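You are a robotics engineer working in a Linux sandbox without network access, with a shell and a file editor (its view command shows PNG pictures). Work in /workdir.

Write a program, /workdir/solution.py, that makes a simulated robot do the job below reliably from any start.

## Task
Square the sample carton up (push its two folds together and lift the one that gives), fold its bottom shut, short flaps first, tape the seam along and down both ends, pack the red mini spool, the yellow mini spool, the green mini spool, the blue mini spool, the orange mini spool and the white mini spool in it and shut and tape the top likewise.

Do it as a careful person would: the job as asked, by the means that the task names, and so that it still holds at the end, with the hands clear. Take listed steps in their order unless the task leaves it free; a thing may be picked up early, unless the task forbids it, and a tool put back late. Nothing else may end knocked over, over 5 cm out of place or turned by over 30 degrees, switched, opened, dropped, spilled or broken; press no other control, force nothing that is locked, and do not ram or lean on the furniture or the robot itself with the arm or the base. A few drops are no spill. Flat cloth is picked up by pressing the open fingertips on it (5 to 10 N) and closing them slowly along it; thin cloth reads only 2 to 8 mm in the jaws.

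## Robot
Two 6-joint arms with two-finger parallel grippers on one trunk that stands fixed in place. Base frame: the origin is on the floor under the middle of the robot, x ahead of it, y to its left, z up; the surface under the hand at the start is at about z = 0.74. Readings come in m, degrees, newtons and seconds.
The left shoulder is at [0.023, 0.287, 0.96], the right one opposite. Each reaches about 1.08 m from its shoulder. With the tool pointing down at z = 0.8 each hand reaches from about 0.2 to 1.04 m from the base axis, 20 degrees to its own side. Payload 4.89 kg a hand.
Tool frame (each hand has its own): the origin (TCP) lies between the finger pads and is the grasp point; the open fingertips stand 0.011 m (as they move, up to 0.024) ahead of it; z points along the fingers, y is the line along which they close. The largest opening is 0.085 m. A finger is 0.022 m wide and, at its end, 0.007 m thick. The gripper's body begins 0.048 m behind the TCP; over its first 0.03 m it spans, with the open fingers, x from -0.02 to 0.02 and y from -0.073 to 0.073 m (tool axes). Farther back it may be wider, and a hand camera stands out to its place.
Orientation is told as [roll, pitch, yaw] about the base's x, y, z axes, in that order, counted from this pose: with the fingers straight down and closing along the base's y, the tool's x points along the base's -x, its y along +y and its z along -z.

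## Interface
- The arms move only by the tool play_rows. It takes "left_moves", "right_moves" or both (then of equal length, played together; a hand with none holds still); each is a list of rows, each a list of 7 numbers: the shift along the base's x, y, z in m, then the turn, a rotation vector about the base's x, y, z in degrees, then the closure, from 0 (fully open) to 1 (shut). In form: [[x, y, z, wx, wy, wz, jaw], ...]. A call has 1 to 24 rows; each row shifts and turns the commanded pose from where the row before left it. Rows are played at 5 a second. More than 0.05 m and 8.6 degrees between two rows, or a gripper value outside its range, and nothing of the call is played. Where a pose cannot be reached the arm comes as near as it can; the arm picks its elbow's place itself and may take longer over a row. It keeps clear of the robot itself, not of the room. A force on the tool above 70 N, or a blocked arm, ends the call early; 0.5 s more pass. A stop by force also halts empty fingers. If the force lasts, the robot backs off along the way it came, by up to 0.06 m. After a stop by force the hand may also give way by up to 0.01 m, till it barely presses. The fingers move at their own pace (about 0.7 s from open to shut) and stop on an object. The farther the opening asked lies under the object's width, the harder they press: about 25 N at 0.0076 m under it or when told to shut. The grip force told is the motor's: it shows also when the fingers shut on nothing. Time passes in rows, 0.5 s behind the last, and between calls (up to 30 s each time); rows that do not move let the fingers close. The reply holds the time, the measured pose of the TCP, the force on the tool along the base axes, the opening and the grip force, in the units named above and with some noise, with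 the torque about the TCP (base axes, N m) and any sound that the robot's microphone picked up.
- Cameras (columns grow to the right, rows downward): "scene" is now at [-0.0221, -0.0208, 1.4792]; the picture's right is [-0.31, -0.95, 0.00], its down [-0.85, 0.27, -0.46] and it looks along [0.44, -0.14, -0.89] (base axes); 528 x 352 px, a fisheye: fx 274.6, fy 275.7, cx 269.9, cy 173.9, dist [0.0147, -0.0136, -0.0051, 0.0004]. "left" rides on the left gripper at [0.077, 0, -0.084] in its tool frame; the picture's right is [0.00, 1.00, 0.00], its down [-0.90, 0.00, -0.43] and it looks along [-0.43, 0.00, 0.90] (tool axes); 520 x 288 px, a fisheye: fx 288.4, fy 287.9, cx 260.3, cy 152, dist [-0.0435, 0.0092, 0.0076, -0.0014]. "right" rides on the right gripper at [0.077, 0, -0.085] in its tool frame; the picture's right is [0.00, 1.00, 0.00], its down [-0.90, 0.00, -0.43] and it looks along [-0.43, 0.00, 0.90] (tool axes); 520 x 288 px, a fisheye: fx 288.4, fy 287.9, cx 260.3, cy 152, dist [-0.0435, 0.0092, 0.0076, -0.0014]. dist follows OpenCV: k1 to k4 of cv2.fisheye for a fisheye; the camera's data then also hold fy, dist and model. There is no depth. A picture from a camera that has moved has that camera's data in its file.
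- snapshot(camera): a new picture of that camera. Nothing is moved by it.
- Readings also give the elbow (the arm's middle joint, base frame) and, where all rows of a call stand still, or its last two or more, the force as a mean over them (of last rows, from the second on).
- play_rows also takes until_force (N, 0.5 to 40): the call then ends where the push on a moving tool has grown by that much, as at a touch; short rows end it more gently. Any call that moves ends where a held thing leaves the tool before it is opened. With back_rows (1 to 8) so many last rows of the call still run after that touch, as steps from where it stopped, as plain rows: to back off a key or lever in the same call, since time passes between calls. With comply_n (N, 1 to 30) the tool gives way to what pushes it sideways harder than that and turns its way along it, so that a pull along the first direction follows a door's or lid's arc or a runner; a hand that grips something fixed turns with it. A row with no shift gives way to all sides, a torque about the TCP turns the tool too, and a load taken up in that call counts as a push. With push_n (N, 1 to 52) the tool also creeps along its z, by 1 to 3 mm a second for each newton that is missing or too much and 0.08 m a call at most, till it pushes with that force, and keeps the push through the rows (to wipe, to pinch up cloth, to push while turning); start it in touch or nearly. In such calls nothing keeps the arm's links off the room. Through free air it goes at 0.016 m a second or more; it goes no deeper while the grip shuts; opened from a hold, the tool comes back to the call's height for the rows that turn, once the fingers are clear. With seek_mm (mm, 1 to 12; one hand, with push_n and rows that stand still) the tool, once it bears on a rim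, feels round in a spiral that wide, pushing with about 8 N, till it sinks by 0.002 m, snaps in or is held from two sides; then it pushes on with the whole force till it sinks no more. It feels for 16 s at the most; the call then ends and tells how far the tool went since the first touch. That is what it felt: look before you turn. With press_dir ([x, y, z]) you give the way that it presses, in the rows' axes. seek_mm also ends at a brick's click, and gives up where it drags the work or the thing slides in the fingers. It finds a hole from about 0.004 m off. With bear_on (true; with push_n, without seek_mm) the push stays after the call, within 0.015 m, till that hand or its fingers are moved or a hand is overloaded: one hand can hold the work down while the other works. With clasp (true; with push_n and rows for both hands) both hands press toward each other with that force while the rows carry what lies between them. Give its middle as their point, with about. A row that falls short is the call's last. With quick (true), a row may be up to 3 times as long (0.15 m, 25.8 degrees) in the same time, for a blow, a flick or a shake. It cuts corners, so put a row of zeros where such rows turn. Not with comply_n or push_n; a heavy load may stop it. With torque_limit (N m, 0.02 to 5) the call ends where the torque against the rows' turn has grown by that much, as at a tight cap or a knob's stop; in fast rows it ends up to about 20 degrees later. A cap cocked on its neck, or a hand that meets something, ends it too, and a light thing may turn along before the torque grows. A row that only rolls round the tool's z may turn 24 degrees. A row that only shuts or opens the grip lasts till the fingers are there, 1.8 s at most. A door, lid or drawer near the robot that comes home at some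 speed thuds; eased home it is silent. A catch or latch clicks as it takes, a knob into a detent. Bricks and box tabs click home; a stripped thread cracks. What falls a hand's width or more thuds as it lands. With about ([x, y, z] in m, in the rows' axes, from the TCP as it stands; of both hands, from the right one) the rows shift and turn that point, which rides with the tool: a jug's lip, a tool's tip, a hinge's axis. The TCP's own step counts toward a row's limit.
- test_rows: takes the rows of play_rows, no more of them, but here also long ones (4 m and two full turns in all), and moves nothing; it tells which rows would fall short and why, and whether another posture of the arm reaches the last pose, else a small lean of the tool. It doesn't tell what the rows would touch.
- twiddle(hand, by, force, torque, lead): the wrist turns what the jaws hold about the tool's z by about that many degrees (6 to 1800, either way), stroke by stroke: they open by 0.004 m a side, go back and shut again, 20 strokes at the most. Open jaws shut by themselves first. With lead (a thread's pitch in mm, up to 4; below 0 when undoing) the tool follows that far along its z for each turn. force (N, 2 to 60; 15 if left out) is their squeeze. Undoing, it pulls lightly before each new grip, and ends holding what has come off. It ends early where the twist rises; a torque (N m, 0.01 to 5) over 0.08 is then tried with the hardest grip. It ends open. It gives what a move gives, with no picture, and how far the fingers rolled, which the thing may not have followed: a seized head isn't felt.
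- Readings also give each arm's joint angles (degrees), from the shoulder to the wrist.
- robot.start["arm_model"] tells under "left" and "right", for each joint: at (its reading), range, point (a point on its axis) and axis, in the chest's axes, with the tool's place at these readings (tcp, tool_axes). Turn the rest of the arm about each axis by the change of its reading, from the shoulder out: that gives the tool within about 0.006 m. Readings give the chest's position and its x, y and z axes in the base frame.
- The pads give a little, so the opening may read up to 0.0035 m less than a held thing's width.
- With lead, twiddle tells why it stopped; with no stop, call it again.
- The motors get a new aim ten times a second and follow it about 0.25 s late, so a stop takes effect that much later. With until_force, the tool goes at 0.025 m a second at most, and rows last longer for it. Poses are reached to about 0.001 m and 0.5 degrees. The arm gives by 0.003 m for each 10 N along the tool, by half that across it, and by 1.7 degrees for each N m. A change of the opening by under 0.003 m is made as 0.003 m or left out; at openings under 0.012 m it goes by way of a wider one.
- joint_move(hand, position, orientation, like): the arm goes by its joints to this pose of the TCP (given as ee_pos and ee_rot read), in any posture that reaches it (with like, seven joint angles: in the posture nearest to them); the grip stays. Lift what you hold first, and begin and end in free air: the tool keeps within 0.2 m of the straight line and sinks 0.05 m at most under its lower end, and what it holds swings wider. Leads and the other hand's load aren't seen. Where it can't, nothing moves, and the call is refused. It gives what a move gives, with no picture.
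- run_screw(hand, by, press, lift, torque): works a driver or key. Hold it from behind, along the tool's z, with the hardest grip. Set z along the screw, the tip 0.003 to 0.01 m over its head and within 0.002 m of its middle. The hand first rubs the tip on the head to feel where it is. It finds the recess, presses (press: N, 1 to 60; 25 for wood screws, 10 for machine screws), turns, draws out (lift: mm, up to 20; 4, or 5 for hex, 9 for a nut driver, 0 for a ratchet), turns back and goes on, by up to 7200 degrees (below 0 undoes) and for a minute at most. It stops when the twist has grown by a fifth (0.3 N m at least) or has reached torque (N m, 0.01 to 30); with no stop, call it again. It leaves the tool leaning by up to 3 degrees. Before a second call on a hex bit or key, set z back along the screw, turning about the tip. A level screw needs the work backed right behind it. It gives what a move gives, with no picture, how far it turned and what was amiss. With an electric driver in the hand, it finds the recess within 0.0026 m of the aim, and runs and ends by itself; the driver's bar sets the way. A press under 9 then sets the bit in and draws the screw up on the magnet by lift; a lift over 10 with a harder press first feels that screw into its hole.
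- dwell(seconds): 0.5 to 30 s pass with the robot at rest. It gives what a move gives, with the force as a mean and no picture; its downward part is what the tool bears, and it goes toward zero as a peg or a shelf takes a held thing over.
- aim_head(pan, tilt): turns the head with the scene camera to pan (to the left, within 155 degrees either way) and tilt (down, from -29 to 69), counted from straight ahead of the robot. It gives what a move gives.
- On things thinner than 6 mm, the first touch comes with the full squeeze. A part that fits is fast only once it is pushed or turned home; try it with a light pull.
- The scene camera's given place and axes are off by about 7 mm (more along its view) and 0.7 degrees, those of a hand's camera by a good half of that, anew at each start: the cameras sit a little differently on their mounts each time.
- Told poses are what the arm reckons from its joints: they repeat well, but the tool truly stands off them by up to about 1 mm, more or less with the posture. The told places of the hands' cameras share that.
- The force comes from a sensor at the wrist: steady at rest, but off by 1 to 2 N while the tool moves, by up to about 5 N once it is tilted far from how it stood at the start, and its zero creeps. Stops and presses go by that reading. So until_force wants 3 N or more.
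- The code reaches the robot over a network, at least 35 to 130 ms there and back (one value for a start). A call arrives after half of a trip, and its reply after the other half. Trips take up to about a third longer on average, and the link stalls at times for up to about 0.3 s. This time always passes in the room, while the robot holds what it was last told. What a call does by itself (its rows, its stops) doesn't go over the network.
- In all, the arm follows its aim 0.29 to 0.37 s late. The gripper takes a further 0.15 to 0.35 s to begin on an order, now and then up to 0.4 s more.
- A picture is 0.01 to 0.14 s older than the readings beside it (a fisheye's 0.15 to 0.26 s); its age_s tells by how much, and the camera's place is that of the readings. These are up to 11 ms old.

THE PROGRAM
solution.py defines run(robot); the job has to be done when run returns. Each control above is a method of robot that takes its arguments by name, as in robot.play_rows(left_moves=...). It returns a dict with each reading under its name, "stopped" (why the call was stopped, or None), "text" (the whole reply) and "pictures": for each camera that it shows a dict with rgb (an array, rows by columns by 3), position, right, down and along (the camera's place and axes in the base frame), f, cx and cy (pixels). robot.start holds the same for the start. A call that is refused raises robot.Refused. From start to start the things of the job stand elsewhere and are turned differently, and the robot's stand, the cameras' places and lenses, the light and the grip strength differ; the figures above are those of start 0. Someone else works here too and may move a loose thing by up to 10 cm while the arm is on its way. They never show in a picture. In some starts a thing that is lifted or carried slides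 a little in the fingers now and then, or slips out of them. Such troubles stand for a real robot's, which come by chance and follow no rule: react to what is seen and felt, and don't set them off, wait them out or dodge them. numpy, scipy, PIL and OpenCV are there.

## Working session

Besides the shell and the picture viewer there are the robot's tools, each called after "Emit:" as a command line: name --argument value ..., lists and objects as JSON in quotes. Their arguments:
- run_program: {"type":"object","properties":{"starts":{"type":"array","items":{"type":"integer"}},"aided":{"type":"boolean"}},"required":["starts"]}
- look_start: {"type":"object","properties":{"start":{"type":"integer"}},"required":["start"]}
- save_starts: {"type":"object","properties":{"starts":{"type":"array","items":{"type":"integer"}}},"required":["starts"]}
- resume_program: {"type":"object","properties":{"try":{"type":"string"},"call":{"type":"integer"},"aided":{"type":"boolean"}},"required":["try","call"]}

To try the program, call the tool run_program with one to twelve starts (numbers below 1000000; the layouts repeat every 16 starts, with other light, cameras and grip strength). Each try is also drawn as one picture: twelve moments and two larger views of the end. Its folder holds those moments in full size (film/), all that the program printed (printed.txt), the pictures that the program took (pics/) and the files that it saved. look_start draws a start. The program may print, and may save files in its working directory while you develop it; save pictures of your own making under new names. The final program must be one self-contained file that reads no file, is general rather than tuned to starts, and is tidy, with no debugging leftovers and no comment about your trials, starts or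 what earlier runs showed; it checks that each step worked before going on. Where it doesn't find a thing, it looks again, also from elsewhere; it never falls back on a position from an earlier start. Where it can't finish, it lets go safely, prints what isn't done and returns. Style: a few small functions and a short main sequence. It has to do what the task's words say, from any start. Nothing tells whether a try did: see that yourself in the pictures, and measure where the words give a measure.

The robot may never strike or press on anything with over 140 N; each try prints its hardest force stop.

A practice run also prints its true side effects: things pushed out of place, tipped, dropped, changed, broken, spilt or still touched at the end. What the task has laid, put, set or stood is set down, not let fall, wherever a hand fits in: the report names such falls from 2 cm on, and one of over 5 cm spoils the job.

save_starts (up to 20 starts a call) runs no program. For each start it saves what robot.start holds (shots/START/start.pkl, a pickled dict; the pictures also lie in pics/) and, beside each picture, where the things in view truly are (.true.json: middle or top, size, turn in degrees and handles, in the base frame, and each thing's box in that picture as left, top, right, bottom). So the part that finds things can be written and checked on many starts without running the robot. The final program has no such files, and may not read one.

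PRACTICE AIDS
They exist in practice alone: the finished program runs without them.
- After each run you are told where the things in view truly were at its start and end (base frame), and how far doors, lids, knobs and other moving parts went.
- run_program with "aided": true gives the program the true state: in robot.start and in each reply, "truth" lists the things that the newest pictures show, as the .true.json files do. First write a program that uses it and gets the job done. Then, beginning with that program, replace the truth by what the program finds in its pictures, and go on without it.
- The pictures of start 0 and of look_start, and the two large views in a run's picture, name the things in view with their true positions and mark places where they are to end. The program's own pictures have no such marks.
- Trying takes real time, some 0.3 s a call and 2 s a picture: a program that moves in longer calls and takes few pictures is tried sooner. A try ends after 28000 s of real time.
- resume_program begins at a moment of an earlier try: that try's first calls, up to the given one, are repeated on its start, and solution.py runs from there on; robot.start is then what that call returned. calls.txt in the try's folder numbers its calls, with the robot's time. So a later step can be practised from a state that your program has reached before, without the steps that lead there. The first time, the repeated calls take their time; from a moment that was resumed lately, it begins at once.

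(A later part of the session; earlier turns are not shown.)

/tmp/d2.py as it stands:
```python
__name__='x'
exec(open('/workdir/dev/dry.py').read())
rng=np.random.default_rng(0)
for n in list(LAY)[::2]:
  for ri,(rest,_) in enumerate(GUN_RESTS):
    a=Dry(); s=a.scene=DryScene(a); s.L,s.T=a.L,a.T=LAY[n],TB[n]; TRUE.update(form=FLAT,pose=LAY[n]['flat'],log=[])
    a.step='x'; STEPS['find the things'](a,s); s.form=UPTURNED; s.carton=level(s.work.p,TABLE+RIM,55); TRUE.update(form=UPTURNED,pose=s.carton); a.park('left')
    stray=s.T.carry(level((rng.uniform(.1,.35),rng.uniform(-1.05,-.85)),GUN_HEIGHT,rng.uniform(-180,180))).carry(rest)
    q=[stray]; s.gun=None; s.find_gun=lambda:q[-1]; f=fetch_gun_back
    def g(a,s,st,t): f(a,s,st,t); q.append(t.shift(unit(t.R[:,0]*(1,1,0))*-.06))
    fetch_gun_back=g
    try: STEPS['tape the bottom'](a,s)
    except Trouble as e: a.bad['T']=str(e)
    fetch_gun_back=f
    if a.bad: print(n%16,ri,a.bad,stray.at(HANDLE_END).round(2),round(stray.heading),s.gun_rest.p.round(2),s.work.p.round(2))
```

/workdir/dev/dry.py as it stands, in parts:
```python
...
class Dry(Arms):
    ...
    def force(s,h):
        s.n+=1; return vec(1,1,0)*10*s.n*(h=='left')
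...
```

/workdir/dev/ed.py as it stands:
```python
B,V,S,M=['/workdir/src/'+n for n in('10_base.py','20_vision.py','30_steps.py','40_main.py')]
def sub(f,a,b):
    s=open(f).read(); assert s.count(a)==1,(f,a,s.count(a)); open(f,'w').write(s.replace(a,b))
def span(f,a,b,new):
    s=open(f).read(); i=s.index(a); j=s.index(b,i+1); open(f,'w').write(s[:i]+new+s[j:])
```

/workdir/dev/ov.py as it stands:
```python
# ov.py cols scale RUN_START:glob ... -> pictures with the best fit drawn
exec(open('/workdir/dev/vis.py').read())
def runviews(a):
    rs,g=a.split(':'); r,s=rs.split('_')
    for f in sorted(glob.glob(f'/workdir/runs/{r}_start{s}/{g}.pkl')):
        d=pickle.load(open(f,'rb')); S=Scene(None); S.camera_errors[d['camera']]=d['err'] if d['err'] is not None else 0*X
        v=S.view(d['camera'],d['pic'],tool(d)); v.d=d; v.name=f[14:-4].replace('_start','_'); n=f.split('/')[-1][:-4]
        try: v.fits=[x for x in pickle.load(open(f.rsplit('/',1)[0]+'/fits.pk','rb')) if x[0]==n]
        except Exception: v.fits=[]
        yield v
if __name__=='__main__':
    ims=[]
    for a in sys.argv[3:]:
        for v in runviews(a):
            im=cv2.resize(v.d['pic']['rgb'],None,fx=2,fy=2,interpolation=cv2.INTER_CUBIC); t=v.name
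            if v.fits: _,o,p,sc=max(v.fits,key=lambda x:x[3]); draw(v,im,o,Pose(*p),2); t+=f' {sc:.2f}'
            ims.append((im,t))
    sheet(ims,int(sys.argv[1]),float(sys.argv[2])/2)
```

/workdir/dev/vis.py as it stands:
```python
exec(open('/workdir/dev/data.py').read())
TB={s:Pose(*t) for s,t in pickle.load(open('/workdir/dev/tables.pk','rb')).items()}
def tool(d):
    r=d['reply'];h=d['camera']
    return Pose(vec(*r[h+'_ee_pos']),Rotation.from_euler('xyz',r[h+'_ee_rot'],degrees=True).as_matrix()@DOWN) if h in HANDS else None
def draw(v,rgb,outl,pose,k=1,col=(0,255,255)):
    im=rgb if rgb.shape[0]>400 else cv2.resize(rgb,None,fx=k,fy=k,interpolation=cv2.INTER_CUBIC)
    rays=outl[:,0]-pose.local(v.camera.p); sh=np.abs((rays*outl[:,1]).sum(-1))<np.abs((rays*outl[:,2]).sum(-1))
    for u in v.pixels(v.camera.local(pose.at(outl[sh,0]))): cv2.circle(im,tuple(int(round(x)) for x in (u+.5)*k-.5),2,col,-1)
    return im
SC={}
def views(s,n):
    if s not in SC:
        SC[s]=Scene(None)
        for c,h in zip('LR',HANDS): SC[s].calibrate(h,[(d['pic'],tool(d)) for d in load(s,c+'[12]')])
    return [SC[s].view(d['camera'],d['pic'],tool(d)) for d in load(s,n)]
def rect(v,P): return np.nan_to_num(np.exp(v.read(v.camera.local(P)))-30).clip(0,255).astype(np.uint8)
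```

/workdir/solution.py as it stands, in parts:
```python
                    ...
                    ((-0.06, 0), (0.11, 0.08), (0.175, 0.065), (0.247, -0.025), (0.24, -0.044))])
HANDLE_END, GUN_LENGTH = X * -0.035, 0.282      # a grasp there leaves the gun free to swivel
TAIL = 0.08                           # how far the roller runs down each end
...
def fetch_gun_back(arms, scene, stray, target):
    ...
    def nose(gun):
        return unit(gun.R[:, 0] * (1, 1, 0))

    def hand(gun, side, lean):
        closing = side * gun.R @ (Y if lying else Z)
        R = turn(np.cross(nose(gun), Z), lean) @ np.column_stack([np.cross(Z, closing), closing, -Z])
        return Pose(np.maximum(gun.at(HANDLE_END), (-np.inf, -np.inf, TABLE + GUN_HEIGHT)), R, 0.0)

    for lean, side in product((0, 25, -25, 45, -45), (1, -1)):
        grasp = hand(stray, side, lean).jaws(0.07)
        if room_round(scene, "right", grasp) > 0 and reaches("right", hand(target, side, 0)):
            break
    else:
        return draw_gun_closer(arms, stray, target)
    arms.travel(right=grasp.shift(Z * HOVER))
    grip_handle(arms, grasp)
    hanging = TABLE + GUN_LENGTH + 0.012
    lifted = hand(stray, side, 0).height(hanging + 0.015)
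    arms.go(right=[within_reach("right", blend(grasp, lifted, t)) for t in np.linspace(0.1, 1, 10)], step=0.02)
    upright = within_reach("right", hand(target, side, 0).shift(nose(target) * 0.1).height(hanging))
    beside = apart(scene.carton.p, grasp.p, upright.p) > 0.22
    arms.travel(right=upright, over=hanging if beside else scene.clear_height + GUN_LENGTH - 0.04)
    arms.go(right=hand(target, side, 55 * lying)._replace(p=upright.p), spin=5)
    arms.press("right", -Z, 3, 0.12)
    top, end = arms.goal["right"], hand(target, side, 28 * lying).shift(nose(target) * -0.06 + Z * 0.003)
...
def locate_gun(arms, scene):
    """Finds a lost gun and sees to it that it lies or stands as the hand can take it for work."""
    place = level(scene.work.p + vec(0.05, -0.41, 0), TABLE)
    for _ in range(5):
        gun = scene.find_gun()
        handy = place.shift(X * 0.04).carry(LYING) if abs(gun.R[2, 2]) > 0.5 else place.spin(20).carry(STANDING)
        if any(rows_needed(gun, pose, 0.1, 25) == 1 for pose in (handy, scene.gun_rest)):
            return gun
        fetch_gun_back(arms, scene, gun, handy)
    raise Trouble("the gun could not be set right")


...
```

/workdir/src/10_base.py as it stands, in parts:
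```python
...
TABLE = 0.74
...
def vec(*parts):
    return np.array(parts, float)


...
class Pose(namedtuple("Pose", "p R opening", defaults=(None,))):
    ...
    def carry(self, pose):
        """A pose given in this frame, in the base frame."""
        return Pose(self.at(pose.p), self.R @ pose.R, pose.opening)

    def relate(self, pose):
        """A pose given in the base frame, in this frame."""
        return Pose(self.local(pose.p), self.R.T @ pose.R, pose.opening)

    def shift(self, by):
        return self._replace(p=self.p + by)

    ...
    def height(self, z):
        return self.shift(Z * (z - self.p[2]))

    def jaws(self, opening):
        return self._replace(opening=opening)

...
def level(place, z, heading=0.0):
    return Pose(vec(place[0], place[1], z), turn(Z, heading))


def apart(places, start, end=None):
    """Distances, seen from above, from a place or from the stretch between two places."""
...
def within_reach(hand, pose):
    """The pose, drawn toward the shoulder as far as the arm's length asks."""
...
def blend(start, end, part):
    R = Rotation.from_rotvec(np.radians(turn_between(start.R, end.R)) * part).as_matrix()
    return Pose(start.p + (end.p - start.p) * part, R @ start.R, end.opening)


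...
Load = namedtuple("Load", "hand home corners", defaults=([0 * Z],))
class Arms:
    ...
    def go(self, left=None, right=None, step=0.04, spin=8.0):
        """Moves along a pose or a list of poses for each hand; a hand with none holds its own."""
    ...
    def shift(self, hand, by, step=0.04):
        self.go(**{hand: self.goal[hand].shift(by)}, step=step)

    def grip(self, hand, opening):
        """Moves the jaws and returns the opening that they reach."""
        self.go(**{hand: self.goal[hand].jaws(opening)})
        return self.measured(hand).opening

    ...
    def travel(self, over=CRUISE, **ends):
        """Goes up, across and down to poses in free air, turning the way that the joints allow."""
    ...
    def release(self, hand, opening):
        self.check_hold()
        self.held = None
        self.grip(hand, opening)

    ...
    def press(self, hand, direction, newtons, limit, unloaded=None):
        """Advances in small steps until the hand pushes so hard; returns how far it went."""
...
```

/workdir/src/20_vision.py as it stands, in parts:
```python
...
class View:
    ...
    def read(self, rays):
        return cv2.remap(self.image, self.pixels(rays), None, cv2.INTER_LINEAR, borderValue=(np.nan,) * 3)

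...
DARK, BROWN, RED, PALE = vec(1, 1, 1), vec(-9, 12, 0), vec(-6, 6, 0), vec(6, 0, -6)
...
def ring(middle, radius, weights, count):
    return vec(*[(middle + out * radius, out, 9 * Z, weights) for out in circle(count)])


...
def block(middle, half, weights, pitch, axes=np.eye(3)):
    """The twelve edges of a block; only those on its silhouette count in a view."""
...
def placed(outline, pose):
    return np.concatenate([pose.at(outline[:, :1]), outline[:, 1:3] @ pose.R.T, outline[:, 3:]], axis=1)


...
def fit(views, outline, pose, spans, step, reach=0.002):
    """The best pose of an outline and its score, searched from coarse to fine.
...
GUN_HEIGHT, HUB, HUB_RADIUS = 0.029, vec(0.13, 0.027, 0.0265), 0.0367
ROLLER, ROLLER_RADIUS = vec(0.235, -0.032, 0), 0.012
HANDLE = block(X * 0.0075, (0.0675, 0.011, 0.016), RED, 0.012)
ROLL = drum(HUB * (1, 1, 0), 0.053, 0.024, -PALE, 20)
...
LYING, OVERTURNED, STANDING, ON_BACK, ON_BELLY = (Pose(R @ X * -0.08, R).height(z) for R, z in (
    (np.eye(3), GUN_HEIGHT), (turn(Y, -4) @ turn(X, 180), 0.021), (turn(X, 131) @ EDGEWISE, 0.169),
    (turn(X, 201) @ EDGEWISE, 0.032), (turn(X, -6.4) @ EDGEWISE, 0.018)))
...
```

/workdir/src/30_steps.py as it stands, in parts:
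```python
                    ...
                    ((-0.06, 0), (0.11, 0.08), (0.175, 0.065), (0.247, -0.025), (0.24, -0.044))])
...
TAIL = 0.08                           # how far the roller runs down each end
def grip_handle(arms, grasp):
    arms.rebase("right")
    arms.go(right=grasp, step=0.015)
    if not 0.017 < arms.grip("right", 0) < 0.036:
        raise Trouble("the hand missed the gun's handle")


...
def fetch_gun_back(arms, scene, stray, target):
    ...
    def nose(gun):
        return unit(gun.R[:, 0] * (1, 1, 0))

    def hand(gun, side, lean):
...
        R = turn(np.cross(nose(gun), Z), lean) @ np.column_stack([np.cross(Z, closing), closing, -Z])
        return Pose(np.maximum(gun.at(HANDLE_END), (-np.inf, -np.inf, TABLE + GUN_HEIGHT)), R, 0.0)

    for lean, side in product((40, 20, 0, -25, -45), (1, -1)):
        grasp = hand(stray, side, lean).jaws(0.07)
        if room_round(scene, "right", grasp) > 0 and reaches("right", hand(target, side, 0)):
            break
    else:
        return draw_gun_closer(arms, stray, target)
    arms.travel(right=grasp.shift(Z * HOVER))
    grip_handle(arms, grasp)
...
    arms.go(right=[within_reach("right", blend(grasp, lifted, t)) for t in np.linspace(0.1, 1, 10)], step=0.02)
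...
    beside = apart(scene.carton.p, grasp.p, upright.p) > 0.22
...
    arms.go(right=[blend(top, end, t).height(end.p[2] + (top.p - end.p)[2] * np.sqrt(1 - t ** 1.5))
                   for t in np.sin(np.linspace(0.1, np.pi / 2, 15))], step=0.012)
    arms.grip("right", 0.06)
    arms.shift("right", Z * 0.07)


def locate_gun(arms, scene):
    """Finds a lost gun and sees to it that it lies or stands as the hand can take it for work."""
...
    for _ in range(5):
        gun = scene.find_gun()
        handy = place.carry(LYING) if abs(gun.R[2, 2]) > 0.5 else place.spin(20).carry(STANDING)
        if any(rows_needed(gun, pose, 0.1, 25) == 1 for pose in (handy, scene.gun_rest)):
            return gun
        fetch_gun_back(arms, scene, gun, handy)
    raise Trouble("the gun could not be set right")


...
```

View /workdir/pics/v.png

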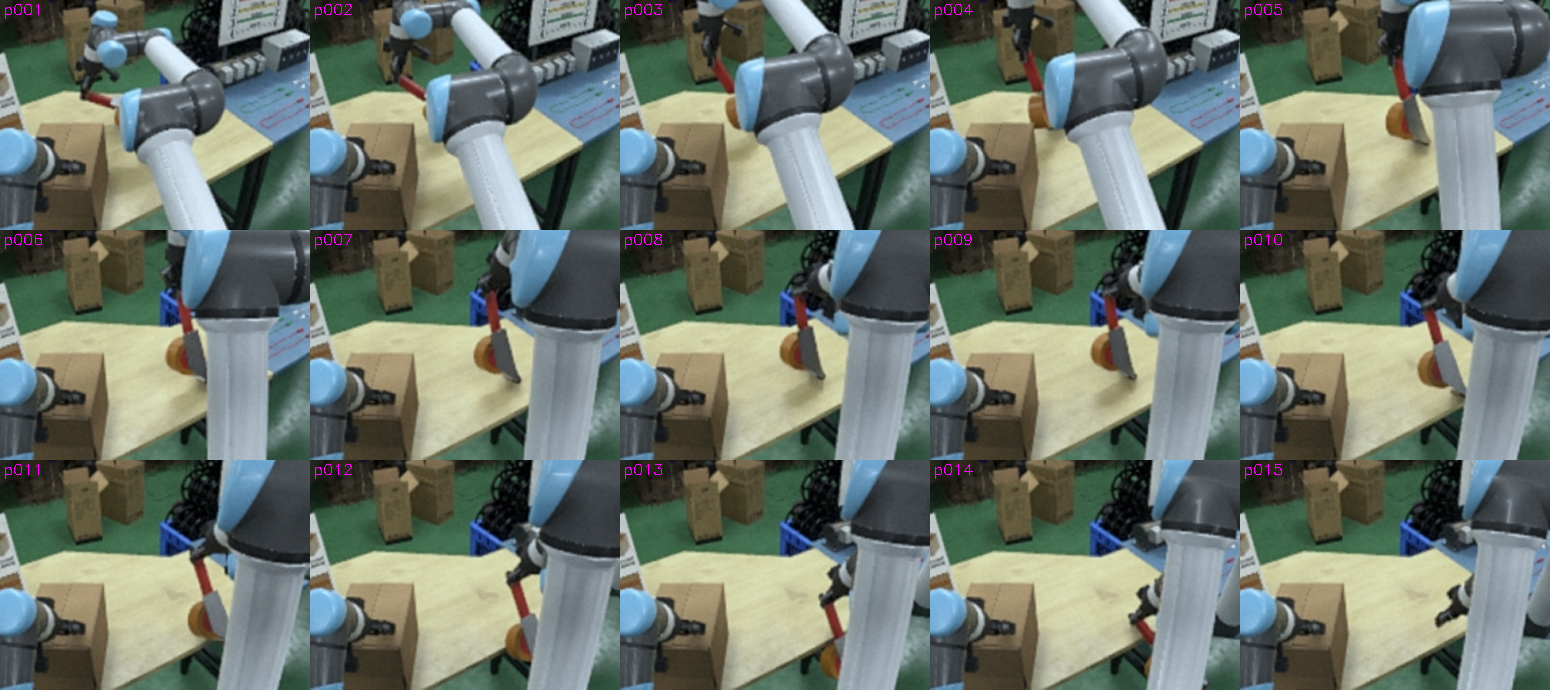

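```bash
cd /workdir && python3 - <<'E'
exec(open('dev/ed.py').read())
sub(S,"HANDLE_END, GUN_LENGTH = X * -0.035, 0.282      # a grasp there leaves the gun free to swivel",
"""HANDLE_END = X * -0.018               # a grasp there leaves the gun free to swivel
HANGING = 0.32                        # the height that the gun then needs under the TCP""")
sub(S,"closing = side * gun.R @ (Y if lying else Z)","closing = side * gun.R[:, 1 if lying else 2]")
sub(S,"product((0, 25, -25, 45, -45), (1, -1))","product((40, 20, 0, -25, -45), (1, -1))")
span(S,"    hanging = TABLE + GUN_LENGTH","    arms.go(right=[blend(top, end, t)",'''    lifted = hand(stray, side, 0).height(TABLE + HANGING)
    arms.go(right=[within_reach("right", blend(grasp, lifted, t)) for t in np.linspace(0.1, 1, 10)], step=0.02)
    upright = within_reach("right", hand(target, side, 0).shift(nose(target) * 0.12).height(lifted.p[2]))
    beside = apart(scene.carton.p, grasp.p, upright.p) > 0.22
    arms.travel(right=upright, over=HANGING + (TABLE if beside else scene.clear_height - 0.05))
    arms.go(right=hand(target, side, 42 * lying)._replace(p=upright.p), spin=5)     # swings the nose ahead
    arms.press("right", -Z, 3, 0.15)
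    top, end = arms.goal["right"], hand(target, side, 42 * lying).shift(Z * 0.003)
''')
sub(S,"place = level(scene.work.p + vec(0.05, -0.41, 0), TABLE)","place = level(scene.work.p + vec(0.06, -0.41, 0), TABLE)")
sub(S,"place.shift(X * 0.04).carry(LYING) if","place.carry(LYING) if")
E
python3 /tmp/d2.py | cut -c1-260; dev/build t7; grep -n " 40[0-9]\." runs/048_start8/calls.txt
```

```text
2 0 {'x/tape_seam.tr:gun-box': 0.007} [ 0.63 -0.57  0.8 ] 15 [ 0.68 -0.69  0.77] [ 0.69 -0.24  0.74]
123:123 402.6 s play_rows
124:124 403.8 s play_rows
125:125 409.4 s play_rows
```

Emit:
resume_program --try "048_start8" --call 124 --aided true

```text
start 8: the program ran to its end; ended at 745 s after 92 calls; force stops 0; side effects: sample carton back bottom is still touched; sample carton front bottom is still touched; picture: runs/050_start8/film.png
truly, at the start (base frame, m): sample carton middle [0.725, -0.215, 0.742], turned -90.0 degrees; mini spool middle [0.602, 0.102, 0.759], turned 5.0 degrees; sample carton inside top [0.68, -0.215, 0.828], turned -90.0 degrees; mini spool middle [0.677, 0.169, 0.759], turned 82.0 degrees; mini spool middle [0.834, 0.042, 0.759], turned -109.0 degrees; mini spool middle [0.819, 0.137, 0.759], turned 52.0 degrees; mini spool middle [0.919, -0.021, 0.759], turned -143.0 degrees; mini spool middle [0.903, 0.124, 0.759], turned -7.0 degrees; sample carton left bottom flap middle [0.635, -0.18, 0.749], turned to 0.0 degrees (shut 90.0, open 0.0); sample carton front bottom flap middle [0.631, -0.215, 0.742], turned to 0.0 degrees (shut 90.0, open 0.0); sample carton left wall middle [0.725, -0.18, 0.749], turned to 2.0 degrees (shut 90.0, open 0.0); sample carton back bottom flap middle [0.631, -0.385, 0.752], turned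 to 0.0 degrees (shut 90.0, open 0.0); sample carton back wall middle [0.725, -0.385, 0.752], turned to 178.0 degrees (shut 90.0, open 0.0); sample carton left top flap middle [0.815, -0.18, 0.749], turned to 0.0 degrees (shut 90.0, open 0.0); sample carton front top flap middle [0.819, -0.215, 0.742], turned to 0.0 degrees (shut 90.0, open 0.0); sample carton back top flap middle [0.819, -0.385, 0.752], turned to 0.0 degrees (shut 90.0, open 0.0)
truly, at the end (base frame, m): sample carton middle [0.628, -0.321, 0.876], turned -35.0 degrees; mini spool middle [0.602, 0.102, 0.759], turned 5.0 degrees; sample carton inside top [0.678, -0.25, 0.921], turned -35.0 degrees; mini spool middle [0.677, 0.169, 0.759], turned 82.0 degrees; mini spool middle [0.834, 0.042, 0.759], turned -109.0 degrees; mini spool middle [0.919, -0.021, 0.759], turned -143.0 degrees; mini spool middle [0.903, 0.124, 0.759], turned -7.0 degrees; sample carton left bottom flap middle [0.612, -0.202, 0.923], turned to 90.0 degrees (shut 90.0, open 0.0); sample carton left wall middle [0.576, -0.178, 0.876], turned to 91.7 degrees (shut 90.0, open 0.0); sample carton back bottom flap middle [0.699, -0.211, 0.927], turned to 90.3 degrees (shut 90.0, open 0.0); sample carton front bottom flap middle [0.653, -0.285, 0.927], turned to 90.3 degrees (shut 90.0, open 0.0); sample carton back wall middle [0.724, -0.176, 0.876], turned to 88.3 degrees (shut 90.0, open 0.0); sample carton right bottom flap middle [0.739, -0.295, 0.923], turned to 90.0 degrees (shut 90.0, open 0.0); sample carton left top flap middle [0.576, -0.178, 0.786], turned to 0.0 degrees (shut 90.0, open 0.0); sample carton front top flap middle [0.627, -0.321, 0.783], turned to -0.7 degrees (shut 90.0, open 0.0); red tape gun middle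 [0.759, -0.553, 0.827], turned 130.0 degrees
truly, parts that move: sample carton left bottom flap turns from 90 (shut) to 0 (open) degrees: 0 at the start, 0 to 90 on the way, 90 at the end; sample carton front bottom flap turns from 90 (shut) to 0 (open) degrees: 0 at the start, 0 to 90.3 on the way, 90.3 at the end; sample carton left wall turns from 90 (shut) to 0 (open) degrees: 2 at the start, 2 to 91.8 on the way, 91.7 at the end; sample carton back bottom flap turns from 90 (shut) to 0 (open) degrees: 0 at the start, 0 to 90.3 on the way, 90.3 at the end; sample carton back wall turns from 90 (shut) to 0 (open) degrees: 178 at the start, 88.2 to 178 on the way, 88.3 at the end; sample carton left top flap turns from 90 (shut) to 0 (open) degrees: 0 at the start, 0 to 0 on the way, 0 at the end; sample carton front top flap turns from 90 (shut) to 0 (open) degrees: 0 at the start, -0.8 to 0 on the way, -0.7 at the end; sample carton back top flap turns from 90 (shut) to 0 (open) degrees: 0 at the start, 0 to 0 on the way, 0 at the end
Trouble: the hand missed the gun's handle
Trouble: the hand missed the gun's handle
```

```bash
cd /workdir && dev/lq 050_8 | grep -v "let_go\|look_at\|gun lw=92 $" | awk '/\.pr /{p=$0;next} p{print p;p=""} {print}' | sed 's/lw=92//' | cut -c1-130
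```

```text
state from /workdir/runs/048_start8/state.pk
 # p001_test  gun[0.998, -0.487, 0.761] y-132 t176 
 # p002_find_carton  | box [ 0.676 -0.247 0.876 ] h52.9 s0.39
 # p003_find_gun  | [ 0.945 -0.551 0.74 ] h-132.7 s0.51
 # p005_find_gun  | [ 0.945 -0.549 0.74 ] h-132.6 s0.46
454.9 fetch_gun.tr r[1011 -478 844] e[0 0 0] F[0 -2 -1] o70 
456.9 grip_hand. r[1012 -477 769] e[0 0 0] F[1 -2 -1] o70 
458.7 grip_hand.gr r[1012 -478 769] e[1 0 0] F[0 -1 -1] o22 
463.5 fetch_gun. r[897 -470 1059] e[0 1 -1] F[0 0 -5] o22 
465.9 fetch_gun.tr r[742 -651 1059] e[0 -1 -1] F[0 0 -4] o22 
468.6 fetch_gun. r[742 -650 1060] e[0 0 0] F[0 0 -6] o22 
484.7 fetch_gun.pr r[741 -650 1014] e[-1 -1 2] F[-1 0 0] o22 
492.4 fetch_gun. r[622 -651 782] e[0 -1 10] F[0 1 21] o22 
495.3 fetch_gun.gr r[622 -651 782] e[0 -1 10] F[0 0 -2] o61 
496.5 fetch_gun.sh r[621 -650 843] e[-1 0 1] F[0 -1 -3] o61 
 # p006_find_gun  | [ 0.739 -0.652 0.74 ] h-0.2 s0.52
 # p008_find_gun  | [ 0.740 -0.653 0.74 ] h-0.4 s0.54
546.7 take_gun.tr r[706 -652 870] e[-1 1 1] F[0 -1 -2] o85 
 # p009_gun_under_hand  gun[0.66, -0.651, 0.769] y0 t0 | [ 0.659 -0.650 0.769 ] h-0.6 s0.66
549.3 grip_hand. r[705 -652 768] e[-1 -1 -1] F[-1 -1 -2] o50 
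551.0 grip_hand.gr r[705 -652 769] e[-1 -1 0] F[-1 -2 0] o22 
552.6 take_gun.sh r[705 -652 817] e[-1 0 -2] F[0 -1 -6] o22 
## drop at [8]
556.1 dropping.tr r[735 -644 861] e[0 0 1] F[0 -2 -2] o30 
 # p010_find_gun  | [ 0.768 -0.670 0.74 ] h22.0 s0.46
 # p012_find_gun  | [ 0.769 -0.669 0.74 ] h21.8 s0.54
610.9 take_gun.tr r[739 -683 869] e[1 -1 0] F[1 -2 -2] o85 
 # p013_gun_under_hand  gun[0.695, -0.697, 0.769] y22 t0 | [ 0.692 -0.698 0.769 ] h21.5 s0.66
614.5 grip_hand. r[735 -680 768] e[0 1 -1] F[0 -2 -2] o50 
616.0 grip_hand.gr r[735 -681 768] e[0 1 -1] F[2 -2 0] o22 
617.7 take_gun.sh r[734 -680 818] e[-1 2 -1] F[0 -2 -6] o22 
## drop at [26]
625.6 dropping.tr r[808 -631 956] e[1 -1 0] F[1 -3 -2] o30 
 # p014_find_gun  | [ 0.759 -0.552 0.74 ] h39.8 s0.47
 # p016_find_gun  | [ 0.760 -0.552 0.74 ] h40.1 s0.52
676.2 fetch_gun.tr r[802 -602 998] e[0 0 0] F[0 -1 -1] o70 
678.2 grip_hand. r[802 -602 922] e[0 0 0] F[1 -1 0] o70 
680.5 grip_hand.gr r[802 -601 922] e[0 0 0] F[1 -1 -1] o43 
 # p017_find_gun  | [ 0.760 -0.552 0.74 ] h39.1 s0.48
 # p019_find_gun  | [ 0.760 -0.552 0.74 ] h39.3 s0.53
732.2 fetch_gun.tr r[802 -602 998] e[1 0 0] F[1 -1 -1] o70 
734.1 grip_hand. r[801 -602 922] e[0 0 -1] F[1 -1 0] o70 
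736.4 grip_hand.gr r[801 -602 923] e[0 0 0] F[2 -1 1] o42 
```

```bash
cd /workdir && cat > /tmp/g3.py <<'E'
__name__='x'
exec(open('/workdir/dev/ov.py').read())
S1=(list(runviews('050_8:p01[456]*')),level((.76,-.552),TABLE,40).carry(STANDING),ROLL)
S2=(list(runviews('050_8:p00[6789]*')),level((.66,-.651),TABLE+GUN_HEIGHT,0),ring(HUB, HUB_RADIUS, RED, 24))
for hz in (.016,.019,.021):
 for cz in (-.003,0,.003):
  for hy in (.009,.011):
    H=block(X*.0075+Z*cz,(.0675,hy,hz),RED,.012); o=[]
    for vs,g,ex in (S1,S2):
        L=level(g.p,g.p[2]); p,sc=fit(vs,placed(np.concatenate([H,ex]),L.relate(g)),L,(.01,.01,0,0,0,5),.004); o+=[round(sc,3),p.p[:2].round(3),round(p.heading,1)]
    print(hz,cz,hy,*o)
E
python3 /tmp/g3.py
```

```text
0.016 -0.003 0.009 0.53 [ 0.791 -0.594] -1.3 0.569 [ 0.66  -0.652] -0.1
0.016 -0.003 0.011 0.499 [ 0.792 -0.594] -1.1 0.555 [ 0.66  -0.652] -0.3
0.016 0 0.009 0.534 [ 0.794 -0.592] 0.0 0.572 [ 0.66  -0.652] -0.2
0.016 0 0.011 0.503 [ 0.794 -0.592] 0.1 0.545 [ 0.66  -0.652] -0.3
0.016 0.003 0.009 0.52 [ 0.795 -0.59 ] 1.4 0.571 [ 0.66  -0.652] -0.3
0.016 0.003 0.011 0.489 [ 0.795 -0.591] 1.6 0.532 [ 0.66  -0.652] -0.3
0.019 -0.003 0.009 0.422 [ 0.795 -0.591] 1.1 0.568 [ 0.66  -0.652] -0.2
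0.019 -0.003 0.011 0.407 [ 0.795 -0.591] 1.1 0.538 [ 0.66  -0.652] -0.3
0.019 0 0.009 0.401 [ 0.795 -0.59 ] 1.8 0.568 [ 0.66  -0.652] -0.3
0.019 0 0.011 0.381 [ 0.797 -0.59 ] 2.6 0.526 [ 0.66  -0.652] -0.3
0.019 0.003 0.009 0.39 [ 0.794 -0.592] 0.0 0.565 [ 0.66  -0.652] -0.2
0.019 0.003 0.011 0.38 [ 0.792 -0.593] -0.8 0.513 [ 0.66  -0.652] -0.3
0.021 -0.003 0.009 0.415 [ 0.795 -0.59 ] 2.0 0.565 [ 0.661 -0.652] -0.2
0.021 -0.003 0.011 0.395 [ 0.796 -0.59 ] 2.4 0.522 [ 0.66  -0.652] -0.3
0.021 0 0.009 0.391 [ 0.798 -0.588] 3.6 0.563 [ 0.661 -0.652] -0.2
0.021 0 0.011 0.369 [ 0.798 -0.588] 3.6 0.51 [ 0.66  -0.652] -0.3
0.021 0.003 0.009 0.39 [ 0.791 -0.594] -1.2 0.558 [ 0.661 -0.652] -0.2
0.021 0.003 0.011 0.381 [ 0.791 -0.594] -1.6 0.498 [ 0.661 -0.652] -0.3
```

```bash
cd /workdir && python3 - <<'E'
exec(open('dev/ed.py').read())
sub(S,'arms.grip("right", 0) < 0.036','arms.grip("right", 0) < 0.047')
sub(S,"hand(target, side, 42 * lying).shift(Z * 0.003)","hand(target, side, 28 * lying).shift(Z * 0.002)")
sub(V,"(0.0675, 0.011, 0.016)","(0.0675, 0.0095, 0.016)")
E
dev/build t7; tail -1 runs/050_start8/calls.txt
```

```text
216 745.1 s play_rows
```

Emit:
resume_program --try "050_start8" --call 216 --aided true

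```text
start 8: the program ran to its end; ended at 1684 s after 392 calls; force stops 0; side effects: sample carton back bottom is still touched; sample carton front bottom is still touched; picture: runs/051_start8/film.png
truly, at the start (base frame, m): sample carton middle [0.725, -0.215, 0.742], turned -90.0 degrees; mini spool middle [0.602, 0.102, 0.759], turned 5.0 degrees; sample carton inside top [0.68, -0.215, 0.828], turned -90.0 degrees; mini spool middle [0.677, 0.169, 0.759], turned 82.0 degrees; mini spool middle [0.834, 0.042, 0.759], turned -109.0 degrees; mini spool middle [0.819, 0.137, 0.759], turned 52.0 degrees; mini spool middle [0.919, -0.021, 0.759], turned -143.0 degrees; mini spool middle [0.903, 0.124, 0.759], turned -7.0 degrees; sample carton left bottom flap middle [0.635, -0.18, 0.749], turned to 0.0 degrees (shut 90.0, open 0.0); sample carton front bottom flap middle [0.631, -0.215, 0.742], turned to 0.0 degrees (shut 90.0, open 0.0); sample carton left wall middle [0.725, -0.18, 0.749], turned to 2.0 degrees (shut 90.0, open 0.0); sample carton back bottom flap middle [0.631, -0.385, 0.752], turned to 0.0 degrees (shut 90.0, open 0.0); sample carton back wall middle [0.725, -0.385, 0.752], turned to 178.0 degrees (shut 90.0, open 0.0); sample carton left top flap middle [0.815, -0.18, 0.749], turned to 0.0 degrees (shut 90.0, open 0.0); sample carton front top flap middle [0.819, -0.215, 0.742], turned to 0.0 degrees (shut 90.0, open 0.0); sample carton back top flap middle [0.819, -0.385, 0.752], turned to 0.0 degrees (shut 90.0, open 0.0)
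truly, at the end (base frame, m): sample carton middle [0.627, -0.321, 0.876], turned -35.0 degrees; mini spool middle [0.602, 0.102, 0.759], turned 5.0 degrees; sample carton inside top [0.678, -0.25, 0.921], turned -35.0 degrees; mini spool middle [0.677, 0.169, 0.759], turned 82.0 degrees; mini spool middle [0.834, 0.042, 0.759], turned -109.0 degrees; mini spool middle [0.919, -0.021, 0.759], turned -143.0 degrees; mini spool middle [0.903, 0.124, 0.759], turned -7.0 degrees; sample carton left bottom flap middle [0.612, -0.202, 0.923], turned to 90.0 degrees (shut 90.0, open 0.0); sample carton left wall middle [0.576, -0.178, 0.876], turned to 91.8 degrees (shut 90.0, open 0.0); sample carton back bottom flap middle [0.698, -0.211, 0.927], turned to 90.3 degrees (shut 90.0, open 0.0); sample carton front bottom flap middle [0.652, -0.285, 0.927], turned to 90.3 degrees (shut 90.0, open 0.0); sample carton back wall middle [0.723, -0.176, 0.876], turned to 88.2 degrees (shut 90.0, open 0.0); sample carton right bottom flap middle [0.739, -0.295, 0.923], turned to 90.0 degrees (shut 90.0, open 0.0); sample carton left top flap middle [0.576, -0.178, 0.786], turned to 0.0 degrees (shut 90.0, open 0.0); sample carton front top flap middle [0.627, -0.321, 0.783], turned to -0.3 degrees (shut 90.0, open 0.0)
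truly, parts that move: sample carton left bottom flap turns from 90 (shut) to 0 (open) degrees: 0 at the start, 0 to 90 on the way, 90 at the end; sample carton front bottom flap turns from 90 (shut) to 0 (open) degrees: 0 at the start, 0 to 90.3 on the way, 90.3 at the end; sample carton left wall turns from 90 (shut) to 0 (open) degrees: 2 at the start, 2 to 91.8 on the way, 91.8 at the end; sample carton back bottom flap turns from 90 (shut) to 0 (open) degrees: 0 at the start, 0 to 90.3 on the way, 90.3 at the end; sample carton back wall turns from 90 (shut) to 0 (open) degrees: 178 at the start, 88.2 to 178 on the way, 88.2 at the end; sample carton left top flap turns from 90 (shut) to 0 (open) degrees: 0 at the start, 0 to 0 on the way, 0 at the end; sample carton front top flap turns from 90 (shut) to 0 (open) degrees: 0 at the start, -0.8 to 0 on the way, -0.3 at the end; sample carton back top flap turns from 90 (shut) to 0 (open) degrees: 0 at the start, 0 to 1.9 on the way, 1.5 at the end
Trouble: the right hand found nothing to press on
Trouble: the right hand found nothing to press on
```

```bash
cd /workdir && cat > dev/lg2 <<'E'
#!/bin/bash
/workdir/dev/lq "$@" | grep -v "let_go\|look_at\|gun lw=9. $\|grip_hand\. \|take_gun\|under_hand" | awk '/\.pr /{p=$0;next} p{print p;p=""} {print}' | sed 's/lw=9.//; s/ e\[[^]]*\]//' | cut -c1-130
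E
chmod +x dev/lg2; dev/lg2 051_8
```

```text
state from /workdir/runs/050_start8/state.pk
 # p001_test  
 # p002_find_carton  | box [ 0.675 -0.246 0.876 ] h52.6 s0.40
 # p003_find_gun  | [ 0.759 -0.552 0.74 ] h38.8 s0.51
 # p005_find_gun  | [ 0.759 -0.552 0.74 ] h39.0 s0.54
795.1 fetch_gun.tr r[800 -602 998] F[1 -1 0] o70 
799.4 grip_hand.gr r[800 -603 923] F[1 -1 1] o42 
802.2 fetch_gun. r[800 -603 1059] F[0 0 -6] o42 
804.2 fetch_gun.tr r[701 -598 1060] F[1 0 -5] o42 
805.2 fetch_gun. r[701 -598 1060] F[1 0 -5] o42 
831.7 fetch_gun.pr r[701 -598 985] F[0 0 -1] o42 
836.3 fetch_gun. r[742 -711 926] F[0 0 -2] o41 
837.9 fetch_gun.gr r[742 -711 925] F[0 0 -1] o60 
839.2 fetch_gun.sh r[742 -710 995] F[0 0 -2] o60 
 # p006_find_gun  | [ 0.716 -0.638 0.74 ] h18.6 s0.50
 # p008_find_gun  gun[0.733, -0.685, 0.908] y111 t90 | [ 0.717 -0.638 0.74 ] h18.6 s0.52
888.5 grip_hand.gr r[724 -657 874] F[0 -4 0] o22 
## drop at [9]
893.8 dropping.tr r[816 -623 976] F[1 -3 -4] o32 
 # p010_find_gun  | [ 0.812 -0.582 0.74 ] h57.9 s0.49
 # p012_find_gun  | [ 0.812 -0.581 0.74 ] h57.8 s0.53
943.8 fetch_gun.tr r[890 -630 844] F[0 0 -1] o70 
948.3 grip_hand.gr r[890 -631 769] F[0 0 0] o34 
953.1 fetch_gun. r[876 -628 1059] F[0 0 -6] o34 
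956.0 fetch_gun.tr r[700 -597 1060] F[1 0 -6] o34 
957.0 fetch_gun. r[700 -597 1060] F[1 0 -6] o34 
1000.9 fetch_gun.pr r[701 -598 933] F[1 -1 0] o34 
1005.1 fetch_gun. r[741 -710 926] F[0 1 -1] o34 
1006.6 fetch_gun.gr r[741 -710 925] F[0 0 -1] o60 
1007.8 fetch_gun.sh r[741 -710 995] F[0 0 -2] o60 
 # p013_find_gun  | [ 0.710 -0.624 0.74 ] h18.4 s0.51
 # p015_find_gun  gun[0.727, -0.671, 0.908] y111 t90 | [ 0.711 -0.624 0.74 ] h18.6 s0.51
1054.0 grip_hand.gr r[719 -643 874] F[1 -4 1] o22 
## drop at [6]
1058.7 dropping.tr r[787 -628 962] F[2 -3 -2] o31 
 # p017_find_gun  | [ 0.728 -0.550 0.74 ] h41.5 s0.50
 # p019_find_gun  | [ 0.728 -0.550 0.74 ] h42.0 s0.55
1107.8 fetch_gun.tr r[771 -599 998] F[1 -1 -1] o70 
1112.1 grip_hand.gr r[772 -599 922] F[1 -1 -1] o43 
1114.9 fetch_gun. r[772 -599 1058] F[1 0 -5] o43 
1116.7 fetch_gun.tr r[700 -597 1060] F[1 0 -5] o43 
1117.8 fetch_gun. r[700 -597 1060] F[1 0 -5] o43 
1144.3 fetch_gun.pr r[700 -597 984] F[1 -1 0] o43 
1149.0 fetch_gun. r[741 -710 926] F[1 -1 -2] o42 
1150.4 fetch_gun.gr r[742 -710 925] F[1 0 -1] o60 
1151.6 fetch_gun.sh r[740 -710 995] F[1 0 -1] o60 
 # p020_find_gun  | [ 0.716 -0.637 0.74 ] h18.1 s0.51
 # p022_find_gun  gun[0.732, -0.685, 0.908] y110 t90 | [ 0.716 -0.637 0.74 ] h18.6 s0.52
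1200.7 grip_hand.gr r[723 -658 875] F[2 -4 1] o22 
## drop at [26]
1205.5 dropping.tr r[816 -623 976] F[1 -4 -6] o22 
 ! thud 1210.0
1210.0 dropping. r[866 -392 1059] F[2 -4 -2] o30 thud
 # p024_find_gun  | [ 1.032 -0.515 0.74 ] h58.7 s0.44
 # p026_find_gun  | [ 1.031 -0.513 0.74 ] h59.6 s0.54
1261.0 draw_gun_.tr r[966 -485 889] F[0 -2 -2] o0 
1271.2 draw_gun_.pr r[965 -485 871] F[-4 -1 18] o0 
1274.8 draw_gun_.sh r[846 -590 858] F[0 -1 -3] o0 
1276.1 draw_gun_.sh r[845 -590 917] F[0 -2 -3] o0 
 # p027_find_gun  | [ 0.954 -0.584 0.74 ] h135.9 s0.55
 # p029_find_gun  | [ 0.946 -0.590 0.74 ] h135.1 s0.46
1323.2 fetch_gun.tr r[1015 -659 844] F[-1 1 -2] o70 
1327.2 grip_hand.gr r[1016 -660 769] F[-1 0 -2] o22 
1332.4 fetch_gun. r[875 -625 1059] F[0 0 -5] o22 
1335.2 fetch_gun.tr r[741 -650 1061] F[1 -1 -5] o22 
1338.0 fetch_gun. r[741 -650 1061] F[0 -1 -7] o22 
1356.3 fetch_gun.pr r[741 -650 1013] F[-1 -1 0] o22 
1364.2 fetch_gun. r[621 -650 782] F[-2 1 19] o22 
1367.1 fetch_gun.gr r[622 -650 783] F[0 -1 -2] o61 
1368.3 fetch_gun.sh r[621 -649 843] F[0 -1 -2] o61 
 # p030_find_gun  | [ 0.733 -0.652 0.74 ] h-0.4 s0.55
 # p032_find_gun  | [ 0.734 -0.652 0.74 ] h-0.5 s0.58
1422.7 grip_hand.gr r[699 -650 769] F[1 -2 0] o22 
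## drop at [14]
1429.2 dropping.tr r[749 -638 890] F[1 -3 -2] o30 
## tape the bottom 1437.8
 # p034_find_carton  | box [ 0.676 -0.247 0.876 ] h52.7 s0.40
 # p035_find_gun  | [ 0.808 -0.655 0.74 ] h74.5 s0.51
 # p037_find_gun  | [ 0.808 -0.654 0.74 ] h74.3 s0.53
1485.4 fetch_gun.tr r[782 -749 845] F[2 -3 -1] o70 
1489.2 grip_hand.gr r[782 -749 769] F[2 -4 -1] o22 
1494.1 fetch_gun. r[782 -749 1060] F[0 -1 -6] o22 
1497.7 fetch_gun.tr r[741 -650 1060] F[0 -1 -5] o22 
1500.3 fetch_gun. r[741 -650 1060] F[0 -1 -7] o22 
1553.5 fetch_gun.pr r[742 -649 910] F[0 -1 -7] o22 
 !! 1553.5 Trouble('the right hand found nothing to press on')
 ! thud 1555.0
## tape the bottom 1560.6
 # p038_find_carton  | box [ 0.678 -0.249 0.876 ] h53.7 s0.39
 # p039_find_gun  | [ 0.883 -0.736 0.74 ] h42.3 s0.47
 # p041_find_gun  | [ 0.885 -0.734 0.74 ] h42.0 s0.56
1607.8 fetch_gun.tr r[812 -800 845] F[1 -3 -1] o70 
1612.9 grip_hand.gr r[812 -799 769] F[2 -2 -1] o22 
1617.8 fetch_gun. r[808 -797 1058] F[0 0 -6] o22 
1621.3 fetch_gun.tr r[742 -650 1061] F[0 -1 -5] o22 
1624.0 fetch_gun. r[742 -649 1062] F[0 -2 -6] o22 
1675.5 fetch_gun.pr r[742 -650 911] F[0 -1 -6] o22 
 !! 1675.5 Trouble('the right hand found nothing to press on')
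 ! thud 1678.1
```

```bash
cd /workdir && python3 - <<'E'
exec(open('dev/ed.py').read())
sub(S,'''    lifted = hand(stray, side, 0).height(TABLE + HANGING)
''','''    lifted, end = hand(stray, side, 0).height(TABLE + HANGING), hand(target, side, 28 * lying).shift(Z * 0.005)
    arms.held = Load("right", end.jaws(0.06))
''')
span(S,'''    arms.press("right", -Z, 3, 0.15)''',"    arms.go(right=[blend(top, end, t)",'''    hanging = arms.force("right")[2]
    while arms.force("right")[2] < hanging + 3 and arms.goal["right"].p[2] > end.p[2] + 0.03:
        arms.shift("right", Z * -0.007)
    top = arms.goal["right"]
''')
sub(S,'''    arms.grip("right", 0.06)
    arms.shift("right", Z * 0.07)''','''    arms.release("right", 0.06)
    arms.shift("right", Z * 0.07)''')
E
python3 dev/dry.py 0 1 8 | cut -c1-300; dev/build t6
```

```text
0 821 ml-30 ml0 ml0 ml-50 mr-140/-45 G G pl0 pl-10 pl0/25 pl0 pl0 pl0 pl0 G {'ton up/lead1:l': [30, 85, 14, 130, 94, -69]} 
1 757 ml-50 ml10 G G pl0 pl0 pl0 pl0 pl0 pl0 G {} 
8 721 G pl0 pl0 pl-20 pl0 pl-10 pl0 G {} 
```

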